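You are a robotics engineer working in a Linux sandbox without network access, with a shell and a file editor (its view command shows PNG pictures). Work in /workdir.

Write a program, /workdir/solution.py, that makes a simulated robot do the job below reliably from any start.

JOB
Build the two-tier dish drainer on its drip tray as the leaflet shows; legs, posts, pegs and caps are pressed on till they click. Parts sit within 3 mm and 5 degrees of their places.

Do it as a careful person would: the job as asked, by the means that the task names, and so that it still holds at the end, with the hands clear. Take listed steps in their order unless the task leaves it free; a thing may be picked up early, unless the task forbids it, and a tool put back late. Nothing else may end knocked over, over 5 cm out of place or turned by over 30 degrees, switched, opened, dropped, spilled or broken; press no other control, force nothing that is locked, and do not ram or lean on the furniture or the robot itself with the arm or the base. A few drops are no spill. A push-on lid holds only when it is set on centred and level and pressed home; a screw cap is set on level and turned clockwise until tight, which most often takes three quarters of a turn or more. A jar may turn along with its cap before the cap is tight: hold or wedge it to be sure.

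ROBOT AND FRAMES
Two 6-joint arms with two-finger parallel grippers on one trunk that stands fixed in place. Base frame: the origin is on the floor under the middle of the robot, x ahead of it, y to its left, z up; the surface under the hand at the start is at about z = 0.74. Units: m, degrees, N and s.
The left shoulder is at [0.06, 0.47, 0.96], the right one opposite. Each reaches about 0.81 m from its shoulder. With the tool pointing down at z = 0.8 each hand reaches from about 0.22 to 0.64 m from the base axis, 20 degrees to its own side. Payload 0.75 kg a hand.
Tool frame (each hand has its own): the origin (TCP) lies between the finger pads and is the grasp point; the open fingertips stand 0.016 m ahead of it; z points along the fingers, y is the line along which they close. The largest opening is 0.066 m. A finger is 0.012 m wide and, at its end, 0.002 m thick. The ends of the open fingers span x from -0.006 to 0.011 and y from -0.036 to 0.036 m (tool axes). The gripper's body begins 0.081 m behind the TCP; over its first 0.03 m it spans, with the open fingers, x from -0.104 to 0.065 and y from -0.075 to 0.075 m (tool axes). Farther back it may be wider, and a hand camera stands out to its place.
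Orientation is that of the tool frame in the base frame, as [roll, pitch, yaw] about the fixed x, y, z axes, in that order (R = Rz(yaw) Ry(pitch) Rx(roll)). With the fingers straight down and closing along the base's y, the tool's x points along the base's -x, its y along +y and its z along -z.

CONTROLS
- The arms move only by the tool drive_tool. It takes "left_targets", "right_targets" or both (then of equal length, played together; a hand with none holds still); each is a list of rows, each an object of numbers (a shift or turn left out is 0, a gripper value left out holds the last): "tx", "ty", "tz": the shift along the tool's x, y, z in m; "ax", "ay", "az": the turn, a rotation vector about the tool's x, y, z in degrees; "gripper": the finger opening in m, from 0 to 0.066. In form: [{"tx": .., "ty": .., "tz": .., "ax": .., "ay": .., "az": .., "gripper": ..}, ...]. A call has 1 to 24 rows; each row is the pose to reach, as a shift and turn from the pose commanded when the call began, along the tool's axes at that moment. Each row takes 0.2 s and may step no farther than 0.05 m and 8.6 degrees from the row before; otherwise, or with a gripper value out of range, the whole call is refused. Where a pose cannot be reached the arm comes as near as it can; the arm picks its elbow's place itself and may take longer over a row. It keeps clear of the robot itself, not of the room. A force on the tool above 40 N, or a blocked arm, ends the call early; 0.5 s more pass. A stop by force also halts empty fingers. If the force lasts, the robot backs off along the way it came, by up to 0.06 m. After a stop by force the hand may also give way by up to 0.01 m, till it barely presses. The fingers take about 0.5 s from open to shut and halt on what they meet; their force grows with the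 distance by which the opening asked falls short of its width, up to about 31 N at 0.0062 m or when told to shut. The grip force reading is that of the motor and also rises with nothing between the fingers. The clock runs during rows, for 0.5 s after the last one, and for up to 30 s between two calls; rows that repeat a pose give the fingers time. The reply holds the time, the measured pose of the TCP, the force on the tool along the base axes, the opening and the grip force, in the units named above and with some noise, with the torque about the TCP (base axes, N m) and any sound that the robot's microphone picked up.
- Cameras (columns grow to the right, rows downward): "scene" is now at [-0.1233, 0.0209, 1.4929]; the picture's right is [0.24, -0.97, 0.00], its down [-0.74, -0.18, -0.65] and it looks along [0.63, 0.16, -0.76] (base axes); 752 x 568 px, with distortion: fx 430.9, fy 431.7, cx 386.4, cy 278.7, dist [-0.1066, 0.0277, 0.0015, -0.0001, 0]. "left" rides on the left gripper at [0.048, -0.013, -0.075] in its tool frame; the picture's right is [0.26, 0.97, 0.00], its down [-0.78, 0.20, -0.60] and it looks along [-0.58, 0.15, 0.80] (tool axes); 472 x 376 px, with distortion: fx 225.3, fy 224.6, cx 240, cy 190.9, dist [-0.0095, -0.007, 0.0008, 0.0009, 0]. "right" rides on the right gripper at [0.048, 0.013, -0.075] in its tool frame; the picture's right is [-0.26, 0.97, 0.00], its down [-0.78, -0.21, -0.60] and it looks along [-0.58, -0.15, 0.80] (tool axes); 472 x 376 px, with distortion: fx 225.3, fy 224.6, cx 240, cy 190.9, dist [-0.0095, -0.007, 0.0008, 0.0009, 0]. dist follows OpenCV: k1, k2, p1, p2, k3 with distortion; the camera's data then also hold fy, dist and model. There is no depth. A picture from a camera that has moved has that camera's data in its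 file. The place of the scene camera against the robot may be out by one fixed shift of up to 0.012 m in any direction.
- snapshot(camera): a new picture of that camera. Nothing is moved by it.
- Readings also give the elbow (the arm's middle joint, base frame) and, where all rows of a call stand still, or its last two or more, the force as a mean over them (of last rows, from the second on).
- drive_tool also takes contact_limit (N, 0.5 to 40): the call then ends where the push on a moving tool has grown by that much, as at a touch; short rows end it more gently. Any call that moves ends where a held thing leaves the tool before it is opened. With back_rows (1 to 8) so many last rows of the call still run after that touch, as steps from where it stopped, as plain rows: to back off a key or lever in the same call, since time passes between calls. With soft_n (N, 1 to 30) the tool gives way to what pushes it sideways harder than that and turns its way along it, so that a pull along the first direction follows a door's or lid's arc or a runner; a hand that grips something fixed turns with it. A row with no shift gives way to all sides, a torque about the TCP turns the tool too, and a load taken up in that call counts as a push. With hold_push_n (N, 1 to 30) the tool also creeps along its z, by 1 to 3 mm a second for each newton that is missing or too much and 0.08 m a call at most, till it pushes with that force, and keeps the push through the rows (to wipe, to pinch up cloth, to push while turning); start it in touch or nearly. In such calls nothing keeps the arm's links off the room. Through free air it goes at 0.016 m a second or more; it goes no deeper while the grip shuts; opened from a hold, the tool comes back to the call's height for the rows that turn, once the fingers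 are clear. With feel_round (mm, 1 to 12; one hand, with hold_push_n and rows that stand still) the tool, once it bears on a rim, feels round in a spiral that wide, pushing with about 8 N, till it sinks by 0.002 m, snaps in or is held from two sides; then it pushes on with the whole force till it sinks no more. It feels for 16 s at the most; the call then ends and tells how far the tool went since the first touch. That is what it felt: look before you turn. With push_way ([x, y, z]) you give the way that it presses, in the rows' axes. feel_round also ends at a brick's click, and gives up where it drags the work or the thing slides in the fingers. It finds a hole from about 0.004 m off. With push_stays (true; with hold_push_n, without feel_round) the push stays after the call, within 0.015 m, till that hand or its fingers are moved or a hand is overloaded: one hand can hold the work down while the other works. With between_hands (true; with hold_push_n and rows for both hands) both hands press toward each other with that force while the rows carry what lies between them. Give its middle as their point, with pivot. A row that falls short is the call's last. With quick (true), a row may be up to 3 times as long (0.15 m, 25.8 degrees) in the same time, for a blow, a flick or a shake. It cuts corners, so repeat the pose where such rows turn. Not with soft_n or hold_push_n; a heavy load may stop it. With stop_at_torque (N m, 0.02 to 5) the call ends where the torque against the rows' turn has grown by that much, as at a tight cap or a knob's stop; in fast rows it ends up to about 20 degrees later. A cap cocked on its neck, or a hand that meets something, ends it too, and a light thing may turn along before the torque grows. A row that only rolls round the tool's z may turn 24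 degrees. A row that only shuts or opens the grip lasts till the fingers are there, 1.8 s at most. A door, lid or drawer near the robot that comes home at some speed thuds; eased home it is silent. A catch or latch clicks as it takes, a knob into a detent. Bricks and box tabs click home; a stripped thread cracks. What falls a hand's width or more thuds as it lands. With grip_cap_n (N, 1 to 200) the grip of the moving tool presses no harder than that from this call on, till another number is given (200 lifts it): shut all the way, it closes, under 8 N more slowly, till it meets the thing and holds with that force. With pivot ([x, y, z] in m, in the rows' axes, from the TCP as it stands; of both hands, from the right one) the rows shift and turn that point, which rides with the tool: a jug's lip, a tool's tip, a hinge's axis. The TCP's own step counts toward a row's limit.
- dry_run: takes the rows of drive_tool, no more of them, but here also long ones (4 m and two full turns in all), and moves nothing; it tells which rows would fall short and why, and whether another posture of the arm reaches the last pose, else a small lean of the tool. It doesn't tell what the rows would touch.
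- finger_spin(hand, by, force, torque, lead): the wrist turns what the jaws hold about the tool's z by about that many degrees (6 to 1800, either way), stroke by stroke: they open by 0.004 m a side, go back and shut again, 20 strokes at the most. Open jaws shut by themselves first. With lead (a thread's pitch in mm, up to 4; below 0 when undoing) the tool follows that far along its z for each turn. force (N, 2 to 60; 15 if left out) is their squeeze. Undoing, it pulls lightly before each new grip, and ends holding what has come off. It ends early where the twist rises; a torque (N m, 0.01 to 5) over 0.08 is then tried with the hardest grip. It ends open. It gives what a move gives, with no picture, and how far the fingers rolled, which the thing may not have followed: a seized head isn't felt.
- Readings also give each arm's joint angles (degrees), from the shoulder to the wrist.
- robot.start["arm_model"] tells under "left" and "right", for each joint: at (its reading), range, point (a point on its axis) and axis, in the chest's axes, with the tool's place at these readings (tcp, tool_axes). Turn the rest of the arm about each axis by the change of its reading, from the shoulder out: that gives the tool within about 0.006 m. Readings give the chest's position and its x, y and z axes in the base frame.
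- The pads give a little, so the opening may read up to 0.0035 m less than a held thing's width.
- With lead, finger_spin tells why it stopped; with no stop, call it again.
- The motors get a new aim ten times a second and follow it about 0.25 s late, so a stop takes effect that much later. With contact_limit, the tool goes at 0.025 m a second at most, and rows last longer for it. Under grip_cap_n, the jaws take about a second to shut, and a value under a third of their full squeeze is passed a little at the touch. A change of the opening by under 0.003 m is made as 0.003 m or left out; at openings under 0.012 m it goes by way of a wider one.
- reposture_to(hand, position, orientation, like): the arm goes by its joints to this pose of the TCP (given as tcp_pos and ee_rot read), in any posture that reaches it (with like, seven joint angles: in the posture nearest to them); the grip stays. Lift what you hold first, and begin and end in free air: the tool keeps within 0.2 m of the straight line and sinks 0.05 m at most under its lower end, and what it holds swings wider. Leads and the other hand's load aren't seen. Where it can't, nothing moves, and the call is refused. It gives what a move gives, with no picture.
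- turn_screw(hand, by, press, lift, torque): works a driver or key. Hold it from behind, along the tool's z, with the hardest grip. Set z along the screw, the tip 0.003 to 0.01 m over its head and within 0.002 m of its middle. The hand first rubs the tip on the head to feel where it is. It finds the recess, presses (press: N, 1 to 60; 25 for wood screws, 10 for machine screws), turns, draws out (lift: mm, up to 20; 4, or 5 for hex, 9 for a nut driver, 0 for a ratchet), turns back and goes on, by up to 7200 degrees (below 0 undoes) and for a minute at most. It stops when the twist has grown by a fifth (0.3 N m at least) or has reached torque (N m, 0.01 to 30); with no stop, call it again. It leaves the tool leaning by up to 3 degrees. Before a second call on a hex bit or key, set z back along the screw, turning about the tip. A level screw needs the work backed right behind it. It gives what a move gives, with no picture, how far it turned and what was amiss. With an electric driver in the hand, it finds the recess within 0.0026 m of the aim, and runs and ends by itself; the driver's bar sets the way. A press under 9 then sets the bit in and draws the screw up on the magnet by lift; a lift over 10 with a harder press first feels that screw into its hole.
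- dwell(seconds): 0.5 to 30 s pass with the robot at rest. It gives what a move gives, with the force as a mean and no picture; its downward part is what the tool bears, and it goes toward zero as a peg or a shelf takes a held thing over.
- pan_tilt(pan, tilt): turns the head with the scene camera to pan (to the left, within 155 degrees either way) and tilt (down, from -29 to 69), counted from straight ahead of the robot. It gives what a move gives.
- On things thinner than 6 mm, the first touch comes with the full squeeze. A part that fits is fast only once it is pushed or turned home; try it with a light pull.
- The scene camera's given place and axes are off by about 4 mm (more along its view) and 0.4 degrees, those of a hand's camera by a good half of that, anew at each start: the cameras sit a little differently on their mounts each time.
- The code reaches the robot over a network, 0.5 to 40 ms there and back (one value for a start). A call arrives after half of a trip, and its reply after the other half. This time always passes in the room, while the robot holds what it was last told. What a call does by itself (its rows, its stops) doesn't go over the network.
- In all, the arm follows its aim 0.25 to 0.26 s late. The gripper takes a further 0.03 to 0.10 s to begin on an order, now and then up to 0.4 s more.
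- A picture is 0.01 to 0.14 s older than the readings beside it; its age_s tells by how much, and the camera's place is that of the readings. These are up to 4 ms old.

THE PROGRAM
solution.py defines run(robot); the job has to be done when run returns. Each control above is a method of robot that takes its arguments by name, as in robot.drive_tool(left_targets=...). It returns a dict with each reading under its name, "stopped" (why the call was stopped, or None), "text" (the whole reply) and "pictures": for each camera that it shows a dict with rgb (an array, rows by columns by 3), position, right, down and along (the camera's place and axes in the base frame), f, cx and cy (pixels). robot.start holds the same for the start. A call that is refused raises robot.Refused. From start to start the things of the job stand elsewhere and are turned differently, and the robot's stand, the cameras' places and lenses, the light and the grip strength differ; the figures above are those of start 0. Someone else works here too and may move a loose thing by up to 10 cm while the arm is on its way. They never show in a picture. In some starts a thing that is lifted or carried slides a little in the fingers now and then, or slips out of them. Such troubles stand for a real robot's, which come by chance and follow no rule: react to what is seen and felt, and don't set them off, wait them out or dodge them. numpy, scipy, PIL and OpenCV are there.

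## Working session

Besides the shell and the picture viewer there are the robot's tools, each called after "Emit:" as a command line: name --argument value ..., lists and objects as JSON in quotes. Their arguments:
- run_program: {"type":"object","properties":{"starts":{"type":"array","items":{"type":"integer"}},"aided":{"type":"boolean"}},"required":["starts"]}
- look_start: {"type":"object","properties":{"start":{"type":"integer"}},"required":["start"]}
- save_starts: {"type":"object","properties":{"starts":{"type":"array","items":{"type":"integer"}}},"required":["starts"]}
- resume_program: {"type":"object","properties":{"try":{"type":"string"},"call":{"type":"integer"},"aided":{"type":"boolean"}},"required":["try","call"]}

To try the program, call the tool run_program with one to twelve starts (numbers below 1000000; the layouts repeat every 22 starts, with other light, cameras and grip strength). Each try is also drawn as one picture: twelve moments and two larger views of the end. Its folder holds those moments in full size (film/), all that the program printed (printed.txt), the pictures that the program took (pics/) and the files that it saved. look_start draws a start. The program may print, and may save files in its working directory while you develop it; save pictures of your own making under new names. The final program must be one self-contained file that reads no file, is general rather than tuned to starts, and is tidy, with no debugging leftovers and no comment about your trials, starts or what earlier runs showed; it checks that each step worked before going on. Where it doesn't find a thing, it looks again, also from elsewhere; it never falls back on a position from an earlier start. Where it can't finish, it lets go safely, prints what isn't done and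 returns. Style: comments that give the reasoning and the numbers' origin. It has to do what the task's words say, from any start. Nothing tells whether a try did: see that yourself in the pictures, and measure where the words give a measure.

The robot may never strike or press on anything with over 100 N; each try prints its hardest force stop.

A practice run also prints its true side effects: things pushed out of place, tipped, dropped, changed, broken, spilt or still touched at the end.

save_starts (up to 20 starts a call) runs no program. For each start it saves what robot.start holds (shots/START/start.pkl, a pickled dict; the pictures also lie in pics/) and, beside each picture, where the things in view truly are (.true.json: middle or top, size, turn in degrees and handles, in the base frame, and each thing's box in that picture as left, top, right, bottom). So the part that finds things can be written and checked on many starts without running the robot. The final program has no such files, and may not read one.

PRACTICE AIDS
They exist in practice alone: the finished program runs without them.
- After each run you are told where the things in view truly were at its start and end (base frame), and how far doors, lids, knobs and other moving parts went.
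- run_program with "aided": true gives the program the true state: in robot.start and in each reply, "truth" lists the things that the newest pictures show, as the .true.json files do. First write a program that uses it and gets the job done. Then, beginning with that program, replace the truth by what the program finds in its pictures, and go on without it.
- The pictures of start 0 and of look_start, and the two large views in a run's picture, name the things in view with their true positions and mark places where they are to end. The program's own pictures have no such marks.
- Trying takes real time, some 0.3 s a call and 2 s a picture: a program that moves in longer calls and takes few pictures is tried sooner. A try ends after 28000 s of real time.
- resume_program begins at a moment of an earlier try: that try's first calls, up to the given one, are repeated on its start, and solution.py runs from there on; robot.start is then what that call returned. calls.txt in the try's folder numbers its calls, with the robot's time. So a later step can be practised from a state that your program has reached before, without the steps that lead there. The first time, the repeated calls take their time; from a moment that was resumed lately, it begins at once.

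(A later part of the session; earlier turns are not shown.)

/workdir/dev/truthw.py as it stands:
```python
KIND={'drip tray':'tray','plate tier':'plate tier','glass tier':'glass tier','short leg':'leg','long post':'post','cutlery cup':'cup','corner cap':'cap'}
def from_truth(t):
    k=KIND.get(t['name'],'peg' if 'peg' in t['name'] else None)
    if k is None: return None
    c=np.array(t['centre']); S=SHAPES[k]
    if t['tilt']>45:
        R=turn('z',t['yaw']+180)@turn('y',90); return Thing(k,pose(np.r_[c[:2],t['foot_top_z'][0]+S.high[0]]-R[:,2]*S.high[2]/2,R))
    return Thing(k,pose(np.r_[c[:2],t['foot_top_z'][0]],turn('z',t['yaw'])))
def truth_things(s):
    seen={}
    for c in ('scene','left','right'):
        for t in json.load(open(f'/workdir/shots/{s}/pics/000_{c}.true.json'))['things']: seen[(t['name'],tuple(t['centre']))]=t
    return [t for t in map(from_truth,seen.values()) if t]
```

```bash
cd /workdir; cat src/d_arm.py; cat dev/harness.py
```

```text
# ---------------------------------------------------------------- the arms
# Joints in degrees: waist, shoulder, elbow, forearm roll, wrist pitch, wrist roll. The left arm's
# waist and rolls read mirrored; here both arms count alike. Lengths and ranges are arm_model's.

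UPPER_ARM, FOREARM, HAND = np.array([0.06, 0.0, 0.3]), 0.3, 0.1997
JOINT_LOW = np.array([-110, -60, 15, -168, 17, -168])   # elbow and wrist are singular when straight
JOINT_HIGH = np.array([110, 70, 160, 168, 108, 168])  # bent further, the gripper nears the forearm
JOINT_GIVE = np.array([3, 0.4, 3, 3, 3, 3])           # what is left beyond these; the shoulder's limit is its stop
STIFFNESS = np.array([43, 190, 230, 78, 110, 10]) * DEG   # N m per degree, from pressing on the table
SCATTER = np.repeat([0.4 * MM, 0.18 * DEG], 3)            # by which the tool ends otherwise when a move is repeated
DOWN = np.diag([-1.0, 1.0, -1.0])
WIDE = 0.066
# The hand cameras on their tools as the pictures' data give them: shift (mm), rotation vector (degrees).
CAMERA_MOUNT = {"left": (47.8, -12.6, -74.7, -31.14, -23.98, 72.43), "right": (47.8, 12.6, -74.3, -25.68, -33.38, 100.8)}


def chain(q):
    """Elbow, wrist and tool pose for joints q, counted from the shoulder."""
    upper = turn("z", q[..., 0]) @ turn("y", q[..., 1])
    fore = upper @ turn("y", q[..., 2] - 90)
    R = fore @ turn("x", q[..., 3]) @ turn("y", q[..., 4]) @ turn("x", q[..., 5]) @ turn("y", 90)
    elbow = upper @ UPPER_ARM
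    wrist = elbow + FOREARM * fore[..., 0]
    return elbow, wrist, pose(wrist + HAND * R[..., 2], R)


def joints_for(T):
    """Joints (elbow up, wrist pitch positive) for tool poses counted from the shoulder; nan if too far."""
    wrist = T[..., :3, 3] - HAND * T[..., :3, 2]
    far, upper = length(wrist), length(UPPER_ARM)
    rise = np.arcsin(wrist[..., 2] / far) / DEG
    with np.errstate(invalid="ignore"):
        a = np.arccos((upper ** 2 + far ** 2 - FOREARM ** 2) / (2 * upper * far)) / DEG
        b = np.arccos((FOREARM ** 2 + far ** 2 - upper ** 2) / (2 * FOREARM * far)) / DEG
    shoulder = np.arctan2(UPPER_ARM[2], UPPER_ARM[0]) / DEG - rise - a
    M = turn("y", rise - b) @ turn("z", -heading(wrist)) @ T[..., :3, :3] @ turn("y", -90)
    return np.stack([heading(wrist), shoulder, 90 - shoulder - rise + b,
                     np.arctan2(M[..., 1, 0], -M[..., 2, 0]) / DEG, np.arccos(np.clip(M[..., 0, 0], -1, 1)) / DEG,
                     np.arctan2(M[..., 0, 1], M[..., 0, 2]) / DEG], -1)


def jacobian(q):
    """Shift of the TCP and turn of the tool (base axes, columns) per radian of each joint."""
    here, moved = chain(q)[2], chain(q + 1e-3 * np.eye(6))[2]
    return np.c_[moved[:, :3, 3] - here[:3, 3],
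                 Rotation.from_matrix(moved[:, :3, :3] @ here[:3, :3].T).as_rotvec()].T / (1e-3 * DEG)


def gravity_load(q):
    """Rough torque (N m) of the arm's weight on each joint: 9, 5 and 9 N at elbow, wrist and gripper."""
    elbow, wrist, tool = chain(q + 1e-3 * np.vstack([np.zeros(6), np.eye(6)]))
    energy = 9 * elbow[:, 2] + 14 * wrist[:, 2] + 9 * 0.08 * tool[:, 2, 2]
    return (energy[0] - energy[1:]) / (1e-3 * DEG)


def finger_pieces():
    """One finger as convex pieces (tool axes, y from its pad), fitted to its outline in pictures."""
    wedge = [(10.4, 0, 15.3), (0, 0, 16.8), (10.4, 2.2, 15.3), (0, 2.2, 16.8), (-22, 21.5, -36), (15.6, 22.3, -21),
             (14, 5, -37), (-27, 7.7, -60)]
    knuckle = [(20 + 9 * x, y, -49.7 + 9 * z) for x, z, _ in level(np.arange(0, 360, 30)) for y in (7.5, 26.1)]
    root = [(24, 7.5, -52), (24, 27, -52), (28, 7.5, -80), (28, 27, -80), (-27, 8, -60), (-27, 8, -80),
            (-27, 27, -80), (-22, 27, -45), (14, 5, -37)]
    return [np.array(piece) * MM for piece in (wedge, knuckle, root)]


def body_pieces():
    """The gripper's rail, its motor and wrist, the hand camera, and the box on its bracket opposite."""
    rail = np.vstack([grid((-35, 35), (-45, 45), (-81, -100)), grid((-20, 20), (-75, 75), (-81, -100))])
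    box = [(x, y, z) for x, z in ((-102, -96), (-63, -113), (-112, -117), (-73, -135)) for y in (-21, 21)]
    return [np.array(piece) * MM for piece in (
        rail, grid((-35, 25), (-32, 32), (-100, -225)), grid((43, 65), (-24, 24), (-73, -97)), box)]


FINGER, BODY = finger_pieces(), body_pieces()
FINGER_SKIN = np.vstack([skin(FINGER[:1], 6 * MM), skin(FINGER[1:], 16 * MM)])
BODY_SKIN = np.vstack([skin(BODY[:2], 24 * MM), skin(BODY[2:], 18 * MM)])


def both_fingers(points, opening):
    return [(points + (0, opening / 2, 0)) * (1, side, 1) for side in (1, -1)]


class Trouble(Exception):
    """A step did not go as planned; the work is looked over and planned anew."""


class Arm:
    """One arm. `q` and `tool` are where it truly is, as far as the calibration knows."""

    def __init__(self, robot, name):
        self.robot, self.name = robot, name
        self.side = 1 if name == "left" else -1
        self.mirror = np.array([-self.side, 1, 1, -self.side, 1, -self.side])
        self.shoulder = np.array([0.06, 0.47 * self.side, 0.96])
        # What the calibration finds: joint offsets, the camera's place on the hand, the shoulder's shift.
        self.errors = np.zeros(15)
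        self.take_in(robot.start)
        self.mount = from_six(np.array(CAMERA_MOUNT[name]) * np.repeat([MM, DEG], 3))
        self.aim = None      # the commanded joints; unknown at first and after a stop
        self.unsure = True   # whether that is a guess
        self.load = None     # the part in the fingers
        self.source = None   # where that was taken from
        self.clicked = False
        self.mishaps = defaultdict(float)   # for each kind of part, what its grasps cost more for having failed
        self.looks = self.views = 0   # pictures taken, and those of them that served to calibrate
        # A joint comes to rest at aim + a + b load - way (c + d |load|), in degrees; learnt while moving.
        self.lag = np.array([[0, 0, 0.26, 0], [0, 0.13, 0.12, 0.07], [0, 0.12, 0.33, 0.03],
                             [0, 0.2, 0.1, 0], [0, 0.2, 0.05, 0], [0, 0, 0.15, 0]])
        self.lag_spread = np.diag(np.tile([0.1, 0.04, 0.1, 0.03], 6)) ** 2

    def take_in(self, reply):
        self.reply = reply
        self.opening, self.force = reply[self.name + "_opening"], np.array(reply[self.name + "_contact_force"])
        # The joints read to 0.1 degrees only; the pose, read to 0.1 mm, refines them.
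        q = np.delete(reply[self.name + "_joint angles"], 2) * self.mirror
        R = Rotation.from_euler("xyz", reply[self.name + "_ee_rot"], degrees=True).as_matrix()
        T = chain(q)[2]
        off = np.r_[reply[self.name + "_tcp_pos"] - self.shoulder - T[:3, 3],
                    Rotation.from_matrix(R @ T[:3, :3].T).as_rotvec()]
        weight = np.repeat([1 / (0.15 * MM), 1 / (0.05 * DEG)], 3)
        slope = weight[:, None] * jacobian(q) * DEG
        self.reading = q + np.linalg.solve(slope.T @ slope + np.eye(6) / 0.1 ** 2, slope.T @ (weight * off))

    @property
    def q(self):
        return self.reading + self.errors[:6]

    @property
    def origin(self):
        return self.shoulder + self.errors[12:]

    @property
    def tool(self):
        return self.tool_at(self.q)

    @property
    def eye(self):
        """The hand camera in the tool's frame."""
        return self.mount @ from_six(self.errors[6:12])

    @property
    def camera(self):
        return self.tool @ self.eye

    def tool_at(self, q):
        return shifted(chain(q)[2], self.origin)

    def joints(self, T):
        return joints_for(shifted(T, -self.origin))

    def room(self, q, give=0):
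        """Degrees to the nearest limit of a joint; negative or nan where the pose cannot be taken."""
        read = q - self.errors[:6]
        return (np.minimum(read - JOINT_LOW, JOINT_HIGH - read) + give * JOINT_GIVE).min(-1)

    def hulls(self):
        """The corners of convex bodies that hold the whole arm."""
        elbow, wrist, tool = chain(self.q)
        joints, cube = np.array([-0.15 * UP, 0 * UP, elbow, wrist]) + self.origin, grid(*[(-0.06, 0.06)] * 3)
        hand = np.vstack(BODY + both_fingers(np.vstack(FINGER), self.opening))
        if self.load is not None:
            hand = np.vstack([hand, apply(self.load.pose, self.load.shape.corners)])
        return [np.vstack([a + cube, b + cube]) for a, b in zip(joints, joints[1:])] + [
            (apply(self.tool, hand)[:, None] + cube / 5).reshape(-1, 3)]

    def lag_terms(self, q, way):
        load = gravity_load(q)
        return np.c_[np.ones(6), load, -way, -way * np.abs(load)]

    def send(self, aims, opening=None):
        """Drives through these commanded joints, one row each."""
        for first in range(0, len(aims), 24):
            batch = np.array(aims[first:first + 24])
            steps = to_six(inv(chain(self.aim)[2]) @ chain(batch)[2]) / np.repeat([1, DEG], 3)
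            rows = [dict(zip(("tx", "ty", "tz", "ax", "ay", "az"), map(float, step))) for step in steps]
            if opening is not None:
                rows = [dict(row, gripper=float(opening)) for row in rows]
            held = self.opening
            self.take_in(self.robot.drive_tool(**{self.name + "_targets": rows}))
            self.aim = batch[-1]
            self.clicked |= any(line.startswith("heard") and ("snap" in line or "click" in line)
                                for line in self.reply["text"].splitlines())
            stopped = self.reply["stopped"] or "out of reach" in self.reply["text"] and "out of reach"
            if stopped:
                self.aim = None
            if self.load is not None and (self.opening < 0.5 * held or "left the tool" in str(stopped)):
                lost, self.load = self.load, None
                raise Trouble(f"the {lost.kind} slipped out of the {self.name} hand")
            if stopped:
                raise Trouble(f"the {self.name} arm stopped: {stopped}")

    def follow(self, waypoints, opening=None, pace=1.0, push=None):
        """Goes through these true joints, at this share of the top speed.

        Each joint is aimed beyond its goal by its sag and friction. push: a force (base axes)
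        that the tool is to exert at the last waypoint; the joints' springs are wound up for it.
        """
        before = at = self.reading
        aims, way = [], np.zeros(6)
        for goal in np.array(waypoints) - self.errors[:6]:
            before = np.where(np.abs(goal - at) > 0.12, at, before)   # where each joint last set out from
            way, at = np.clip((goal - before) / 0.12, -1, 1), goal
            aims.append(goal - (self.lag_terms(goal, way) * self.lag).sum(1))
        if push is not None:
            wound = jacobian(at)[:3].T @ push / STIFFNESS
            aims[-1] = at + wound - (self.lag_terms(at, np.clip(wound / 0.5, -1, 1)) * self.lag).sum(1)
        rows = [self.aim]
        for aim in aims:
            fine = chain(np.linspace(rows[-1], aim, 21))[2]
            steps = to_six(inv(fine[:-1]) @ fine[1:])
            # A row may be 0.05 m and 8.6 degrees long.
            count = 20 * max(length(steps[:, :3]).max() / 0.048, length(steps[:, 3:]).max() / (8.3 * DEG)) / pace
            rows += list(np.linspace(rows[-1], aim, int(count) + 2)[1:])
        self.send(rows[1:] + rows[-1:] * 2, opening)   # two still rows let the joints come to rest
        if push is None:
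            self.learn(way, np.abs(self.reading - before))

    def learn(self, way, moved):
        """A Kalman step on the lag of those joints that slid up to their rest in free air."""
        terms = block_diag(*self.lag_terms(self.reading, way))
        # The rule holds only locally: after a long way, its constant part has to be learnt anew.
        self.lag_spread += np.diag(np.tile([0.02 ** 2 + 0.1 ** 2 * min(moved.max() / 20, 1), 0, 0, 0], 6))
        miss = self.reading - self.aim - terms @ self.lag.ravel()
        # A joint that stuck tells something only if it should have slid.
        slid = (np.abs(way) == 1) & ((moved > 0.1) | (miss * way < 0))
        scatter = np.linalg.solve(jacobian(self.reading) * DEG, np.diag(SCATTER))[slid]
        terms, miss = terms[slid], miss[slid]
        trust = np.linalg.inv(terms @ self.lag_spread @ terms.T + scatter @ scatter.T + 0.05 ** 2 * np.eye(len(miss)))
        if miss @ trust @ miss < 50:
            gain = self.lag_spread @ terms.T @ trust
            self.lag += (gain @ miss).reshape(6, 4)
            self.lag_spread -= gain @ terms @ self.lag_spread

    def slide(self, T, pace=0.25, push=None, via=()):
        """Takes the tool straight to pose T."""
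        count = int(length(T[:3, 3] - self.tool[:3, 3]) / 0.02) + 1
        waypoints = self.joints(np.array([*via, *between(self.tool, T, np.arange(1, count + 1) / count)]))
        if not (self.room(waypoints, 3) > 0).all():
            raise Trouble(f"the {self.name} arm cannot go straight on")
        self.follow(waypoints, None, pace, push)

    def settle(self, T, within=0.8 * MM, point=(0, 0, 0)):
        """Corrects until this point of the tool is about that near to its place; returns how far it is off.

        In a stretched arm the tool's scatter is half a degree at the elbow, which shoulder and wrist
        make up for only if none of them sticks. So the hand is drawn in a little and comes anew.
        """
        inward = unit((self.origin - T[:3, 3]) * (1, 1, 0))
        aside = np.cross(UP, inward)
        for tries in range(6):
            off = apply(self.tool, point) - apply(T, point)
            twist = length(to_six(inv(T) @ self.tool)[3:]) / DEG
            if max(length(off * (1, 1, 0.5)) / within, twist / 0.7) < 1 + 0.15 * tries or tries == 5:
                return length(off)
            across = np.sign(off @ aside) * (abs(off @ aside) > 0.5 * MM)   # so that the waist slides too
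            back = shifted(T, 2.5 * MM * (inward + UP) + 2 * MM * across * aside)
            self.slide(T, via=[back, back])

    def raised(self, T, by):
        """Pose T raised by so much, or by as much of it as the joints allow."""
        poses = shifted(T, np.linspace(0, by, 9)[:, None] * UP)
        return poses[int(np.cumprod(self.room(self.joints(poses[1:]), 1) > 0).sum())]

    def grip(self, opening):
        self.send([self.aim], opening)

    def look(self):
        """A picture of the hand camera, at its calibrated place and with the fingers masked."""
        view = View(self.robot.snapshot(camera=self.name)["pictures"][self.name])
        view.pose = self.camera
        self.looks += 1
        for piece in FINGER:
            for finger in both_fingers(piece, self.opening):
                view.cover(apply(inv(self.eye), finger), 5)
        return view

    def resting_aim(self):
        return self.reading - (self.lag_terms(self.reading, np.zeros(6)) * self.lag).sum(1)

    def reset_aim(self):
        """Rows count from the commanded pose, which no reading tells; an absolute move makes it known."""
        aim = self.resting_aim()
        T = shifted(chain(aim)[2], self.shoulder)
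        try:
            self.take_in(self.robot.reposture_to(
                hand=self.name, position=T[:3, 3].tolist(), like=np.insert(aim * self.mirror, 2, 0).tolist(),
                orientation=Rotation.from_matrix(T[:3, :3]).as_euler("xyz", degrees=True).tolist()))
            self.aim, self.unsure = aim, False
        except self.robot.Refused:   # too near to something; after a stop, the measured pose is the commanded one
            self.aim, self.unsure = self.reading, True
# dev only: logging around the real program
import glob,pickle,sys,time,json,traceback
for _f in sorted(glob.glob('/workdir/src/*.py')): exec(compile(open(_f).read(),_f,'exec'))
exec(open('/workdir/dev/truthw.py').read())
np.set_printoptions(suppress=True,linewidth=200,precision=1); np.seterr(all='ignore')
LOG=open('log.txt','w'); FITS=[]
class Spy:
    def __init__(s,robot): s.r=robot; s.start=robot.start; s.Refused=robot.Refused; s.n=0; s.t=0; s.truth=robot.start.get('truth'); s.pic=None
    def __getattr__(s,name):
        f=getattr(s.r,name)
        def call(**k):
            drop=False
            if name=='drive_tool' and DROP[0]:
                key=list(k)[0]; rows=k[key]; n=FAULT.integers(1,max(len(rows)-2,2)); DROP[0]=False; drop=True
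                k={key:[dict(r,gripper=0.066) if i>=n else r for i,r in enumerate(rows[:n+4])]}; log('INJECT drop at row',n,'of',len(rows))
            r=f(**k)
            if drop: r=dict(r,stopped='left the tool')
            s.n+=1; s.t=r.get('time',s.t); s.last=r
            if r.get('pictures'): s.pic=list(r['pictures'].values())[0]; s.truth=r.get('truth')
            extra=[l for l in r['text'].split('\n') if "joints allow" not in l and not any(l.startswith(p) for p in("left_",'right_','time','chest','head'))]
            if name!='snapshot' and (r['stopped'] or len(extra)>0): log('   [%s] %s | %s'%(name,r['stopped'],' / '.join(extra)[:300]))
            return r
        return call
SPY=None; DROP=[False]; CONF=json.load(open('/workdir/dev/conf.json')); FAULT=None
def log(*a):
    print('%3d %6.1f'%(SPY.n,SPY.t) if SPY else '',*a,file=LOG); LOG.flush()
def six(T): return to_six(T)/np.repeat([MM,DEG],3)
_fit=View.fit
def fit(self,parts,expected,spread,blockers=(),tries=8):
    t=time.process_time(); f=_fit(self,parts,expected,spread,blockers,tries); names={id(v):k for k,v in SHAPES.items()}
    pk=[(names.get(id(s)),T) for s,T in parts]; bk=[(names.get(id(s)),T) for s,T in blockers]
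    im=cv2.resize(self.rgb[...,::-1],None,fx=2,fy=2,interpolation=cv2.INTER_CUBIC)
    try:
        for u in self.project(apply(f.pose,self.visible(f.pose,parts,blockers,2.5)[:,:3])):
            x,y=np.round((u+.5)*2-.5).astype(int); im[y:y+1,x:x+1]=(0,0,255)
    except Exception as e: pass
    n=len(FITS); FITS.append(n); cv2.putText(im,'%d %s %.2f'%(n,pk[-1][0],f.share),(4,18),0,.6,(0,255,0),2); cv2.imwrite('fit%03d.jpg'%n,im,[cv2.IMWRITE_JPEG_QUALITY,92])
    pickle.dump(dict(pic=SPY.pic,pose=self.pose,free=self.free,parts=pk,blockers=bk,expected=expected,spread=spread,fit=f.pose),open('fit%03d.pkl'%n,'wb'))
    log('  fit',n,pk[-1][0],'share %.2f n %d'%(f.share,f.count),'off',six(inv(expected)@f.pose),'%.1fs'%(time.process_time()-t))
    LASTFIT[0]=six(inv(expected)@f.pose)
    return f
LASTFIT=[0]
View.fit=fit
_follow=Arm.follow; MOVELOG=[]
def follow(self,waypoints,opening=None,pace=1.0,push=None):
    b=(self.name,self.reading.copy(),self.aim.copy(),np.array(waypoints)-self.errors[:6],push,self.load.kind if self.load else None,SPY.t)
    try: _follow(self,waypoints,opening,pace,push)
    finally: MOVELOG.append(b+(self.reading.copy(),None if self.aim is None else self.aim.copy(),self.force.copy(),SPY.t)); len(MOVELOG)%10==0 and pickle.dump(MOVELOG,open('moves.pkl','wb'))
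Arm.follow=follow
def spy(robot):
    global SPY
    SPY=Spy(robot); return SPY

_print=print
def print(*a,**k):
    if 'file' in k: return _print(*a,**k)
    e=sys.exc_info()[1]
    if e is not None and not isinstance(e,Trouble): log(traceback.format_exc()); a=('EXC',)+a
    log('PRINT',*a); _print('%.0f'%SPY.t,*a)
def wrapm(cls,name,before=None,after=None):
    f=getattr(cls,name)
    def g(self,*a,**k):
        if before: before(self,*a,**k)
        t=time.process_time(); r=f(self,*a,**k)
        if after: after(self,r,time.process_time()-t,*a,**k)
        return r
    setattr(cls,name,g)
def true_near(thing):
    th=[t for t in (SPY.truth or []) if from_truth(t) and from_truth(t).kind==thing.kind]
    if not th: return None
    t=min(th,key=lambda t:length(np.array(t['centre'])-thing.middle)); d=(np.array(t['centre'])-thing.middle)*1e3; return '%s tilt %d'%(d,t['tilt']) if length(d)<50 else None
wrapm(Job,'move',before=lambda s,t,m,seat=None:log('===== MOVE',t.kind,t.middle*1e3,'axis',t.pose[:3,2],' > '.join('%s lean %d at %s%s to %s'%(a.name,GRASPS[t.kind].leans[k],GRASPS[t.kind].points[k].astype(int).tolist(),'' if GRASPS[t.kind].firm[k] else ' tip','seat' if T is None else str(np.round(T[:3,3]*1e3).astype(int).tolist())+str(np.round(T[:3,2],1).tolist())) for a,k,T in m),'' if seat is None else seat[:3,3]*1e3))
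wrapm(Hands,'twist',before=lambda s,t,a,tools,w:log('===== TWIST',a.name,t.kind,t.middle*1e3,'heading %.0f radial %.0f skew %.0f'%(heading(t.pose[:3,2]),heading(t.middle-a.origin),90-angle(tools[0][:3,1],UP))))
wrapm(Hands,'put_away',before=lambda s,a:log('===== PUT AWAY',a.load.kind))
wrapm(Eyes,'travel',before=lambda s,a,*x:a.load is not None and FAULT.random()<CONF['drop'].get(a.load.kind,0) and [s.park(o) for o in s.arms if o is not a] and DROP.__setitem__(0,True))
wrapm(Eyes,'search_closely',before=lambda s,n:any(map(s.missing,STEPS)) and log('===== SEARCH',n))
wrapm(Eyes,'see_loose',after=lambda s,r,dt,a,t:log(' loose',t.middle*1e3,'hd %.0f lead %.2f'%(heading(t.pose[:3,2]),t.lead),'truth-',true_near(t)))
wrapm(Eyes,'see_load',after=lambda s,r,dt,a,v:PRESS[0] is None and log(' load open %.1f'%(a.opening*1e3),'F %.0f'%a.reply[a.name+'_finger_force'],'truth-',true_near(Thing(a.load.kind,a.tool@a.load.pose))))
wrapm(Eyes,'calibrate',after=lambda s,r,dt,a:log('errors',a.errors[:6],a.errors[6:9]*1e3,a.errors[9:12]/DEG,a.errors[12:]*1e3))
wrapm(Eyes,'take_stock',after=lambda s,r,dt,*a,**k:any(map(s.missing,STEPS)) and log('stock %.0fs'%dt,k,{k:s.missing(k) for k in STEPS if s.missing(k)}))
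wrapm(Hands,'close_on',after=lambda s,r,dt,a,*x:log(' closed %.1f'%(a.opening*1e3),'off',six(inv(r)@a.tool),'q',a.q))
wrapm(Hands,'check_seat',after=lambda s,r,dt,a:log(' SEAT',s.built[-1].kind,LASTFIT[0],'truth-',true_near(s.drainer[-1])))
PRESS=[None]
wrapm(Hands,'feed',before=lambda s,a,T,tool:(PRESS.__setitem__(0,T),state(a,'start q %s'%a.q)),after=lambda s,r,dt,*a:r is None and (PRESS.__setitem__(0,None),log(' NOT FED')))
wrapm(Hands,'press',after=lambda s,r,dt,*a:(PRESS.__setitem__(0,None),log(' pressed',r)))
wrapm(Job,'recover',before=lambda s:PRESS.__setitem__(0,None))
def state(a,what):
    off=inv(PRESS[0])@a.tool@a.load.pose; log('  ',what,'at',off[:3,3]*1e3,'axis',off[:2,2]/DEG,'F',a.force,'open %.1f'%(a.opening*1e3))
wrapm(Hands,'push',after=lambda s,r,dt,a,T,tool,force:state(a,'push %s'%force))
_find=Search.find
def find(self,*a,**k):
    View.fit=_fit
    try: return _find(self,*a,**k)
    finally: View.fit=fit
Search.find=find
def save_state(J):
    seats=[(k,[i for i,x in enumerate(STEPS[k]) if x is b.pose][0]) if b.kind!='tray' else None for b in J.built for k in [b.kind]]
    d=dict(job={k:v for k,v in J.__dict__.items() if k not in('robot','arms','calibration','built','loose','doubted','clutter')},
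      arms=[{k:v for k,v in a.__dict__.items() if k not in('robot','errors','load')} for a in J.arms],values=J.calibration.values,spread=J.calibration.spread,seats=seats,
      loose=[(t.kind,t.pose,t.lead) for t in J.loose],clutter=J.clutter.__dict__,t=SPY.t)
    for a in d['arms']: a['reply']={k:v for k,v in a['reply'].items() if k!='pictures'}
    d['clutter']={k:(v.astype(np.float16) if v.dtype==float else v) for k,v in d['clutter'].items()}
    pickle.dump(d,open('state%d.pkl'%SPY.n,'wb')); log('STATE',SPY.n)
def load_state(J,path):
    d=pickle.load(open(path,'rb')); J.__dict__.update(d['job']); J.calibration.values[:]=d['values']; J.calibration.spread=d['spread']
    for a,x in zip(J.arms,d['arms']): a.__dict__.update(x)
    J.built=[Thing('tray',np.eye(4)) if x is None else Thing(x[0],STEPS[x[0]][x[1]]) for x in d['seats']]; J.loose=[Thing(*x) for x in d['loose']]
    J.clutter=Clutter.__new__(Clutter); J.clutter.__dict__.update({k:(v.astype(float) if v.dtype==np.float16 else v) for k,v in d['clutter'].items()})
wrapm(Job,'advance',before=lambda s,k:save_state(s))
def run(robot):
    global FAULT
    FAULT=np.random.default_rng(int(robot.start['pictures']['scene']['rgb'].sum()) if robot.start['time']<1 else 1)
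    J=Job(spy(robot))
    if robot.start['time']>1:
        path=open('/workdir/dev/resume.txt').read().strip(); load_state(J,path); SPY.n=int(path.split('state')[-1][:-4]); log('resumed',path,robot.start['time'])
        prep=Job.recover; first=[1]
        J.recover=lambda:first.pop() if first else prep(J)
    try: J.work()
    except BaseException: log(traceback.format_exc()); print('CRASH',traceback.format_exc()[-300:])
    try:
        if SPY.truth is not None and not J.undone(): J.travel(J.arms[0],J.viewpoints(J.arms[0],np.tile(J.drainer[-6].middle,(900,1)),np.random.default_rng(0))[0]); J.arms[0].look(); log('FINAL',[(t['name'],t['centre'],t['tilt']) for t in SPY.truth if t['tilt']]); J.park(J.arms[0])
    except Exception as e: log('final',e)
    print('built',len(J.built)-1,'of 18, cpu %.0f'%time.process_time())
```

```bash
cd /workdir; cat src/c_vision.py src/e_calibration.py; cat dev/build.py dev/st.py dev/lg.sh dev/edit.py; ls runs | tail -30
```

```text
# ---------------------------------------------------------------- pictures

TURN_WEIGHT = 11.0   # ten degrees between two edges' directions count as two pixels between them


class View:
    """One picture with its lens; all geometry in it is in the camera's own frame."""

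    def __init__(self, picture):
        self.rgb = np.ascontiguousarray(picture["rgb"], np.uint8)
        self.focal = np.array([picture["f"], picture.get("fy", picture["f"])])
        self.centre = np.array([picture["cx"], picture["cy"]])
        self.lens = np.array(picture.get("dist", np.zeros(5)), float)
        u, _, v = np.linalg.svd(np.array([picture[k] for k in ("right", "down", "along")], float).T)
        self.pose = pose(picture["position"], u @ v)
        self.free = np.ones(self.rgb.shape[:2], np.uint8)
        self.tree = None

    def project(self, points):
        x, y = np.moveaxis(points[..., :2] / np.maximum(points[..., 2:], 1e-3), -1, 0)
        r = np.minimum(x * x + y * y, 3.0)
        k1, k2, p1, p2, k3 = self.lens
        bend = 1 + r * (k1 + r * (k2 + r * k3))
        return np.stack([x * bend + 2 * p1 * x * y + p2 * (r + 2 * x * x),
                         y * bend + 2 * p2 * x * y + p1 * (r + 2 * y * y)], -1) * self.focal + self.centre

    def rays(self, pixels):
        K = np.array([[self.focal[0], 0, self.centre[0]], [0, self.focal[1], self.centre[1]], [0, 0, 1]])
        xy = cv2.undistortPoints(np.array(pixels, float).reshape(-1, 1, 2), K, self.lens)[:, 0]
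        return np.c_[xy, np.ones(len(xy))]

    def on_level(self, pixels, z):
        """Where these pixels lie (base frame) if they are at height z."""
        rays = self.rays(pixels) @ self.pose[:3, :3].T
        return self.pose[:3, 3] + rays * (z - self.pose[2, 3]) / np.minimum(rays[:, 2:], -1e-3)

    def cover(self, points, margin=3):
        """Marks the convex body with these corners as hiding what is behind it."""
        points = points[points[:, 2] > 0.004]
        if len(points) > 2:
            hull = cv2.convexHull(np.clip(self.project(points), -3000, 3000).round().astype(np.int32))
            cv2.fillConvexPoly(self.free, hull, 0)
            cv2.polylines(self.free, [hull], True, 0, 2 * margin)

    def shows(self, points):
        u, v = self.project(points).round().astype(int).T
        rows, columns = self.free.shape
        inside = (points[:, 2] > 0.01) & (u > 2) & (v > 2) & (u < columns - 3) & (v < rows - 3)
        return inside & (self.free[np.clip(v, 0, rows - 1), np.clip(u, 0, columns - 1)] > 0)

    def find_edges(self):
        """Edge points to a fraction of a pixel, indexed by place and direction."""
        if self.tree is not None:
            return
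        # The root lifts the dark tones, in which legs and fingers differ.
        image = cv2.GaussianBlur(255 * (self.rgb.astype(np.float32) / 255) ** 0.75, (0, 0), 0.8)
        gx, gy = (cv2.Scharr(image, cv2.CV_32F, *d) / 32 for d in ((1, 0), (0, 1)))
        xx, xy, yy = (gx * gx).mean(2), (gx * gy).mean(2), (gy * gy).mean(2)
        way = 0.5 * np.arctan2(2 * xy, xx - yy)
        size = np.sqrt(0.5 * (xx + yy + np.hypot(xx - yy, 2 * xy)))
        noise = max(float(np.percentile(size, 25)), 0.35)
        dx, dy = (np.int16(64 * size * f(way)) for f in (np.cos, np.sin))
        v, u = np.nonzero(cv2.Canny(dx, dy, 64 * 2.2 * noise, 64 * 4.5 * noise, L2gradient=True))
        way = way[v, u]
        normal = np.c_[np.cos(way), np.sin(way)]
        before, after = (ndimage.map_coordinates(size, [v + s * normal[:, 1], u + s * normal[:, 0]], order=1)
                         for s in (-1, 1))
        peak = 0.5 * (before - after) / np.minimum(before + after - 2 * size[v, u], -1e-6)
        self.edge_at = np.c_[u, v] + np.clip(peak, -0.7, 0.7)[:, None] * normal
        brighter = normal[:, 0] * gx[v, u].sum(1) + normal[:, 1] * gy[v, u].sum(1)
        self.edge_normal, self.edge_size = normal * np.where(brighter < 0, -1, 1)[:, None], size[v, u]
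        self.tree = cKDTree(np.c_[self.edge_at, TURN_WEIGHT * self.edge_normal])
        # For 16 directions: how near each pixel is to a clear edge of that direction (0 to 1).
        way = np.arctan2(self.edge_normal[:, 1], self.edge_normal[:, 0]) / DEG
        self.near = np.zeros((16,) + self.free.shape, np.float32)
        for k in range(16):
            chosen = np.abs(wrap(way - 22.5 * k)) < 18
            self.near[k, v[chosen], u[chosen]] = np.minimum(self.edge_size[chosen] / 5, 1)
            self.near[k] = cv2.GaussianBlur(cv2.dilate(self.near[k], np.ones((3, 3), np.uint8)), (0, 0), 1.2)

    def visible(self, T, parts, blockers=(), spacing=4.0):
        """The edges to be seen of parts [(shape, pose in the frame T)], in that frame.

        blockers: (shape, pose in the camera's frame) of other things that may be in the way.
        """
        found = []
        for shape, where in parts:
            upright = (self.pose @ T @ where)[2, 2] > 0.9
            rows = shape.edges(inv(T @ where)[:3, 3], self.focal[0], spacing, upright)
            found.append(np.c_[apply(where, rows[:, :3]), rows[:, 3:6] @ where[:3, :3].T,
                               rows[:, 6:] @ where[:3, :3].T])
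        found = np.vstack(found)
        found = found[self.shows(apply(T, found[:, :3]))]
        for shape, where, grow in ([(s, T @ w, -0.3 * MM) for s, w in parts]
                                   + [(s, w, 1.5 * MM) for s, w in blockers]):
            back = inv(where)
            found = found[~shape.hides(back[:3, 3], apply(back @ T, found[:, :3]), grow)]
        return found

    def outline(self, T, edges):
        """Pixels of these edges, their normals (to the bright side), and where that side is known."""
        pixels, ahead, dark = (self.project(apply(T, edges[:, :3] + step))
                               for step in (0, 1e-4 * edges[:, 3:6], 1e-4 * edges[:, 6:]))
        normal = unit((ahead - pixels)[:, ::-1] * (1, -1) + 1e-12)
        side = ((dark - pixels) * normal).sum(1)
        return pixels, normal * np.where(side > 0, -1, 1)[:, None], side != 0

    def match(self, T, edges, within):
        """For each edge point the distance to the picture's nearest like edge, and its slope by T."""
        pixels, normal, sided = self.outline(T, edges)
        (gap, index), (other_gap, other) = (
            self.tree.query(np.c_[pixels, s * TURN_WEIGHT * normal], distance_upper_bound=within + 2.5)
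            for s in (1, -1))
        swap = ~sided & (other_gap < gap)
        found = np.isfinite(gap) | swap
        index = np.where(found, np.where(swap, other, index), 0)
        error = np.where(found, ((self.edge_at[index] - pixels) * normal).sum(1), 1e3)
        seen = apply(T, edges[:, :3])
        pull = normal * self.focal / seen[:, 2:]
        pull = np.c_[pull, -(pull * seen[:, :2]).sum(1) / seen[:, 2]] @ T[:3, :3]
        return error, np.c_[pull, np.cross(edges[:, :3], pull)]

    def settle(self, T, edges, prior, widths):
        """Gauss-Newton on the edges' distances, with a Tukey weight that narrows step by step."""
        expected, stiffness = prior
        for width in widths:
            error, slope = self.match(T, edges, width)
            weight = np.maximum(1 - (error / width) ** 2, 0) ** 2
            # Neighbouring points err alike, so each counts as if it were good to 1 pixel only.
            known = (slope.T * weight) @ slope
            step = np.linalg.solve(known + stiffness, slope.T @ (weight * error)
                                   - stiffness @ to_six(inv(expected) @ T))
            T = T @ from_six(step)
        return T, known, np.exp(-0.5 * (error / 0.8) ** 2).mean()

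    def fit(self, parts, expected, spread, blockers=(), tries=8):
        """Fits the pose of parts in the camera's frame to the picture's edges.

        spread: covariance of the shift and turn by which `expected` may be off, in its own axes.
        """
        self.find_edges()
        spread = np.diag(np.square(spread)) if np.ndim(spread) == 1 else spread
        prior = (expected, np.linalg.inv(spread))
        edges, spacing = self.visible(expected, parts, blockers), 3.0
        if len(edges) < 50:   # a small or distant thing
            edges, spacing = self.visible(expected, parts, blockers, 1.5), 1.5
        if len(edges) < 12:
            return Fit(expected, np.zeros((6, 6)), 0.0, len(edges))
        few = edges[::max(1, len(edges) // 200)]

        def tried(start, widths):
            T, _, share = self.settle(start, few, prior, widths)
            off = to_six(inv(expected) @ T)
            return share - 0.003 * off @ prior[1] @ off, T

        best = max((tried(T, (8, 6, 5, 4, 3, 2.5, 2, 2)) for T in self.guesses(expected, spread, few, tries)),
                   key=lambda b: b[0])
        # A fit may hang on a neighbouring edge: shake it along the ways that it is least sure of.
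        root = np.linalg.cholesky(spread)
        slope = self.match(best[1], few, 2)[1] @ root
        sizes, ways = np.linalg.eigh(slope.T @ slope / len(few))
        for size, way in zip(sizes, ways.T):
            if np.sqrt(max(size, 0)) > 0.8:
                shake = root @ way * 2.2 / np.sqrt(size)
                best = max([best] + [tried(best[1] @ from_six(s * shake), (3, 3, 2.5, 2, 2)) for s in (1, -1)],
                           key=lambda b: b[0])
        T = best[1]
        for widths in ((3, 2.5, 2), (2, 1.6, 1.6, 1.6)):
            edges = self.visible(T, parts, blockers, spacing)
            if len(edges) < 12:
                return Fit(expected, np.zeros((6, 6)), 0.0, len(edges))
            T, known, share = self.settle(T, edges, prior, widths)
        return Fit(T, known, share, len(edges))

    def guesses(self, expected, spread, edges, count):
        """Starting poses: the likeliest ways to be off, each scored by the edges that it meets."""
        pixels, normal, sided = self.outline(expected, edges)
        root = np.linalg.cholesky(spread)
        moves = np.array([self.project(apply(expected @ from_six(1e-2 * v), edges[:, :3])) - pixels
                          for v in root.T]) * 1e2
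        ways, sizes, _ = np.linalg.svd(moves.reshape(6, -1) / np.sqrt(len(edges)), full_matrices=False)
        # A grid about 3 pixels fine, out to 3 standard deviations, along the four main ways.
        fine = max(3.0, (np.prod(np.maximum(6 * sizes[:4], 3.0)) / 6000) ** 0.25)
        axes = [np.arange(-int(3 * s / fine), int(3 * s / fine) + 1) * fine / s for s in sizes[:4]]
        grid = np.array(list(itertools.product(*axes))) @ ways[:, :4].T
        grid = grid[np.linalg.norm(grid, axis=1) < 3.3]
        moved = pixels + (grid @ moves.reshape(6, -1)).reshape(len(grid), -1, 2)
        u, v = (np.clip(moved[..., k].round().astype(int), 0, self.free.shape[1 - k] - 1) for k in (0, 1))
        way = np.round(np.arctan2(normal[:, 1], normal[:, 0]) / np.pi * 8).astype(int) % 16
        near = np.maximum(self.near[way, v, u], self.near[(way + 8) % 16, v, u] * ~sided)
        chosen = []
        for i in np.argsort(0.004 * (grid ** 2).sum(1) - near.mean(1))[:200]:
            if len(chosen) < count and all(np.abs(moved[i] - moved[k]).mean() > 2.0 for k in chosen):
                chosen.append(i)
        return [expected] + [expected @ from_six(root @ grid[i]) for i in chosen]


class Fit:
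    """A fitted pose, the information the picture gave on it, and the share found of `count` edge points."""

    def __init__(self, T, known, share, count):
        self.pose, self.known, self.share, self.count = T, known, share, count
# ---------------------------------------------------------------- calibration

VIEWS = 7   # so many pictures of the tray bring an arm's errors down to about 1 mm and 0.2 degrees


class Calibration:
    """A Kalman filter on all that the readings get wrong, fed with pictures of the tray.

    The tray is large, rigid and within reach of both arms, so it serves as the target that ties
    both hand cameras and the scene camera together. The deviations are those the robot's
    description gives; most of the hands' 2 to 6 degrees are constant offsets of the joints.
    """

    def __init__(self, arms):
        arm = np.r_[2, 1, 1, 3, 2, 2, [2.5 * MM] * 3, [0.3 * DEG] * 3, 6 * MM, 5 * MM, 3 * MM]
        head = np.r_[4 * MM, 4 * MM, 6 * MM, [0.4 * DEG] * 3, [6 * MM] * 3]
        self.sizes = np.r_[arm, arm, head, 0.03, 0.03, 5]
        self.values, self.spread = np.zeros(len(self.sizes)), np.diag(self.sizes ** 2)
        arms[0].errors, arms[1].errors, self.head, self.place = np.split(self.values, [15, 30, 39])
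        arms[0].views = arms[1].views = 0

    @property
    def tray(self):
        return pose((*self.place[:2], TABLE), turn("z", self.place[2]))

    def loosen_tray(self, shift, degrees):
        self.spread[-3:, -3:] += np.diag([shift, shift, degrees]) ** 2

    def scene_camera(self, given):
        return shifted(given @ from_six(self.head[:6]), self.head[6:])

    def slope(self, function):
        """A pose that depends on the unknowns, and how it moves (in its own axes) with each of them."""
        T, moved = function(), []
        for i, size in enumerate(self.sizes):
            self.values[i] += 1e-3 * size
            moved.append(function())
            self.values[i] -= 1e-3 * size
        return T, to_six(inv(T) @ np.array(moved)).T / (1e-3 * self.sizes)

    def expect(self, camera, play):
        """The tray as `camera()` should see it, its slope, and the covariance of the whole guess."""
        T, slope = self.slope(lambda: inv(camera()) @ self.tray)
        return T, slope, slope @ self.spread @ slope.T + play

    def play(self, tool):
        """What constant offsets leave unexplained, about the tool and in the tray's axes."""
        return spread_of(0.7 * MM, 0.17, inv(self.tray) @ tool)

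    def surprise(self, camera, play, fit, update=False):
        """Chi-square of a fit of the tray against the filter; with `update` the filter takes it in."""
        before = self.values.copy()
        weight = fit.known @ np.linalg.inv(np.eye(6) + play @ fit.known)
        for _ in range(3):
            T, slope = self.slope(lambda: inv(camera()) @ self.tray)
            miss = to_six(inv(T) @ fit.pose) + slope @ (self.values - before)
            trust = weight @ np.linalg.inv(np.eye(6) + slope @ self.spread @ slope.T @ weight)
            gain = self.spread @ slope.T @ trust
            self.values[:] = before + gain @ miss
        if update:
            self.spread = self.spread - gain @ slope @ self.spread
            self.spread = (self.spread + self.spread.T) / 2
        else:
            self.values[:] = before
        return miss @ trust @ miss
import glob
parts=[open(f).read().strip('\n') for f in sorted(glob.glob('/workdir/src/*.py'))]
open('/workdir/solution.py','w').write('\n\n\n'.join(parts)+'\n')
from lib import *
class FakeRobot:
    Refused=RuntimeError
def job_from(path):
    d=pickle.load(open(path,'rb')); r=FakeRobot(); r.start=d['arms'][0]['reply']
    J=Job(r); J.__dict__.update(d['job']); J.calibration.values[:]=d['values']; J.calibration.spread=d['spread']
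    for a,x in zip(J.arms,d['arms']): a.__dict__.update(x)
    J.built=[Thing('tray',np.eye(4)) if x is None else Thing(x[0],STEPS[x[0]][x[1]]) for x in d['seats']]; J.loose=[Thing(*x) for x in d['loose']]
    J.clutter=Clutter.__new__(Clutter); J.clutter.__dict__.update({k:(v.astype(float) if v.dtype==np.float16 else v) for k,v in d['clutter'].items()})
    return J
def show(J):
    for t in J.loose: print(t.kind,np.round(t.middle*1e3),np.round(t.pose[:3,2],1))
def pic_view(path):
    d=json.load(open(path[:-4]+'.json')); d['rgb']=cv2.imread(path)[...,::-1]; return View(d)
#!/bin/bash
# lg.sh run t0 t1 [pattern] [max]
awk -v a=$2 -v b=$3 '$2>=a && $2<=b' /workdir/runs/$1/log.txt | grep -v "   fit \|STATE" | grep -E "${4:-.}" | cut -c1-190 | head -${5:-40}
def edit(p,*pairs):
    p='/workdir/'+p; s=open(p).read()
    for a,b in pairs:
        if isinstance(a,tuple):
            i=s.index(a[0]); j=s.index(a[1],i) if a[1] else len(s); s=s[:i]+b+s[j:]
        else:
            assert a in s,(p,a); s=s.replace(a,b)
    open(p,'w').write(s)
017_start51
017_start52
017_start53
017_start54
018_start66
018_start70
018_start74
018_start83
019_start66
019_start70
020_start66
020_start69
020_start72
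020_start74
020_start76
021_start74
022_start67
022_start68
022_start69
022_start72
022_start74
024_start101
024_start88
024_start93
024_start95
024_start99
025_start100
025_start104
025_start105
025_start106
```

```bash
cd /workdir; dev/lg.sh 024_start99 0 400 "MOVE|PRINT|loose|TWIST|closed|stock|drive_tool|SEARCH" 40; ls runs/024_start99 | grep -v "^fit\|^state"; grep -h "not where it was" runs/0*/log.txt | wc -l; grep -c "not where it was" runs/0*/log.txt | grep -v ":0"
```

```text
 49  122.7 ===== TWIST right peg [ 659.3 -303.5  749.6] heading -77 radial 15 skew -30
 52  139.1  loose [ 656.2 -299.5  750.2] hd -73 lead 1.11 truth- None
 54  140.6  loose [ 656.9 -300.7  749.6] hd -73 lead 2.02 truth- None
 61  153.5  closed 19.0 off [-1.5  0.  -0.8  0.2 -0.2 -0.4] q [ 26.7  60.4  55.2 -41.3  57.3  90.4]
 67  164.9 ===== MOVE peg [ 658.3 -300.   749.4] axis [ 0.9 -0.5 -0.1] right lean 132 at [0, 0, 30] to [547, -520, 752][-0.5, -0.9, -0.1] 
 70  175.4  loose [ 655.6 -300.   748.8] hd -25 lead 1.07 truth- None
 76  186.1  closed 19.6 off [-1.1  0.   0.3  0.1 -0.   0.1] q [ 25.2  54.1  70.6 -49.1  39.2  84.6]
 86  202.3 ===== MOVE leg [ 631.3 -153.4  750.2] axis [-0.7 -0.7  0. ] right lean 58 at [0, 0, 19] to seat [75. 65. 10.]
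 88  209.9  loose [ 629.9 -152.4  749.4] hd -132 lead 0.66 truth- [4.1 1.4 0.6] tilt 90
 95  222.6  closed 19.7 off [ 0.4  0.8 -0.7  0.  -0.2 -0.1] q [ 25.3  56.8  62.6  21.5  32.8 142.4]
111  245.5    [drive_tool] None | heard: snap
116  249.8 ===== MOVE leg [276.9  29.6 750.4] axis [-1.  -0.1  0. ] right lean -78 at [0, 0, 19] to [269, 68, 750][0.5, -0.9, 0.0] > right lean -38 at [0, 0, 19] to seat [ 75. -65.  10.]
118  255.9  loose [276.2  29.4 750. ] hd -174 lead 0.51 truth- [ 2.8  1.6 -0. ] tilt 90
121  260.5  closed 19.7 off [ 1.5 -1.9  1.6  0.2  0.   0.1] q [ 70.2  49.5  71.6 -13.   54.6  71.2]
131  278.7 ===== MOVE leg [280.9  50.  750.3] axis [ 0.5 -0.9  0. ] right lean -38 at [0, 0, 19] to seat [ 75. -65.  10.]
133  282.0  loose [275.9  51.7 751.1] hd -59 lead 0.54 truth- [ 3.1 -0.7 -0.1] tilt 90
135  283.4  loose [276.4  51.1 751.3] hd -59 lead 0.65 truth- [ 2.6 -0.1 -0.3] tilt 90
139  290.2  closed 19.9 off [ 0.4  0.   0.2 -0.   0.  -0.1] q [  52.3   51.9   83.5   72.4   50.  -121.5]
161  314.4    [drive_tool] None | heard: snap
166  318.9 ===== MOVE leg [313.2 139.1 750.3] axis [-1.  -0.3  0. ] left lean -48 at [0, 0, 19] to seat [-145.  -65.   10.]
170  331.6  loose [312.7 139.1 749.8] hd -163 lead 0.25 truth- [2.3 0.9 0.2] tilt 90
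173  336.3  closed 19.7 off [ 0.5  0.7 -0.4 -0.   0.2 -0.1] q [ -70.8   37.   111.    61.1   49.9 -136.3]
190  369.5    [drive_tool] None | heard: snap
195  373.7 ===== MOVE post [565.9 112.8 801.4] axis [-0.  0.  1.] left lean -58 at [0, 0, 75] to [253, 54, 750][0.5, 0.9, 0.0] 
197  385.5  loose [565.2 113.5 801.8] hd 98 lead 0.00 truth- [ 2.8  1.5 -0.8] tilt 0
202  394.4  closed 19.5 off [ 1.   1.3  0.2 -0.2  0.2 -0.3] q [-46.9  45.5  85.5  88.9  37.9  61.8]
calls.txt
film
film.png
log.txt
moves.pkl
pics
printed.txt
solution.py
11
runs/018_start66/log.txt:1
runs/018_start70/log.txt:1
runs/022_start69/log.txt:1
runs/022_start72/log.txt:1
runs/022_start74/log.txt:1
runs/024_start95/log.txt:3
runs/024_start99/log.txt:1
runs/025_start104/log.txt:1
runs/025_start106/log.txt:1
```

```bash
cd /workdir; dev/lg.sh 024_start99 395 900 "MOVE|PRINT|loose|TWIST|closed|stock|SEARCH" 24; for r in 018_start66 018_start70 022_start69 022_start72 022_start74; do echo $r; grep -v "   fit \|STATE" runs/$r/log.txt | grep -E "MOVE|not where|TWIST" | grep -B1 -A1 "not where" | cut -c1-130; done
```

```text
212  411.2 ===== TWIST left leg [644.   55.7 750.3] heading -144 radial -35 skew -50
214  419.5  loose [645.5  56.7 748.8] hd -141 lead 0.40 truth- [1.5 2.3 1.2] tilt 90
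214  419.5 PRINT Looking the work over: the left hand has no room
219  429.1 ===== MOVE plate tier [429.5 185.5 760.4] axis [0. 0. 1.] left lean 0 at [0, 0, 15] to [400, 240, 740][0.0, 0.0, 1.0] 
221  442.0  loose [428.7 186.5 761.3] hd 96 lead 0.00 truth- [ 3.3  1.5 -0.3] tilt 0
225  448.8  closed 2.5 off [1.1 0.  1.7 0.1 0.  0. ] q [-36.5  39.4  89.9  -0.2  50.6 -36.7]
235  464.8 ===== TWIST left leg [645.5  56.7 748.8] heading -141 radial -35 skew 50
238  477.4  loose [644.6  57.1 748.6] hd -142 lead 0.90 truth- [2.4 1.9 1.4] tilt 90
242  484.2  closed 19.9 off [ 0.7  0.2  2.   0.   0.2 -0.2] q [-40.5  70.   42.   39.2  32.3 124.4]
249  498.3 ===== MOVE leg [640.6  59.3 749.9] axis [-0.9  0.3  0. ] left lean -48 at [0, 0, 19] to seat [-145.   65.   10.]
252  508.1 PRINT Looking the work over: the leg is not where it was
257  517.5 PRINT Looking the work over: no leg can be brought to its seat
259  517.5 PRINT Looking the work over: no leg can be brought to its seat
260  517.5 PRINT built 3 of 18, cpu 85
018_start66
256  463.8 PRINT the drainer is not where it was
018_start70
 90  217.9 PRINT the drainer is not where it was
022_start69
187  344.8 ===== MOVE leg [623.1 277.2 750.4] axis [0.9 0.4 0. ] left lean 114 at [0, 0, 19] to [330, 21, 750][-0.0, -1.0, 0.0] > 
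190  353.2 PRINT Looking the work over: the leg is not where it was
195  361.9 ===== TWIST left leg [280.1 168.4 750.4] heading 115 radial -54 skew 20
022_start72
 78  165.6 ===== MOVE leg [335.8  35.5 750.3] axis [ 0.8 -0.7 -0. ] right lean 58 at [0, 0, 19] to seat [75. 65. 10.]
 80  172.8 PRINT Looking the work over: the leg is not where it was
 85  181.4 ===== MOVE leg [311.  186.6 750.3] axis [ 1.   0.3 -0. ] left lean 58 at [0, 0, 19] to [280, 100, 740][0.0, 0.0, 1.0] >
022_start74
 46  120.3 ===== MOVE leg [312.4 248.1 750.4] axis [-0.7  0.7  0. ] left lean 52 at [0, 0, 19] to seat [-145.   65.   10.]
 51  146.2 PRINT Looking the work over: the leg is not where it was
 55  152.2 ===== MOVE leg [383.7 224.3 750.4] axis [-0.9  0.5  0. ] left lean -90 at [0, 0, 19] to [351, 200, 750][-1.0, 0.0, 0.0]
```

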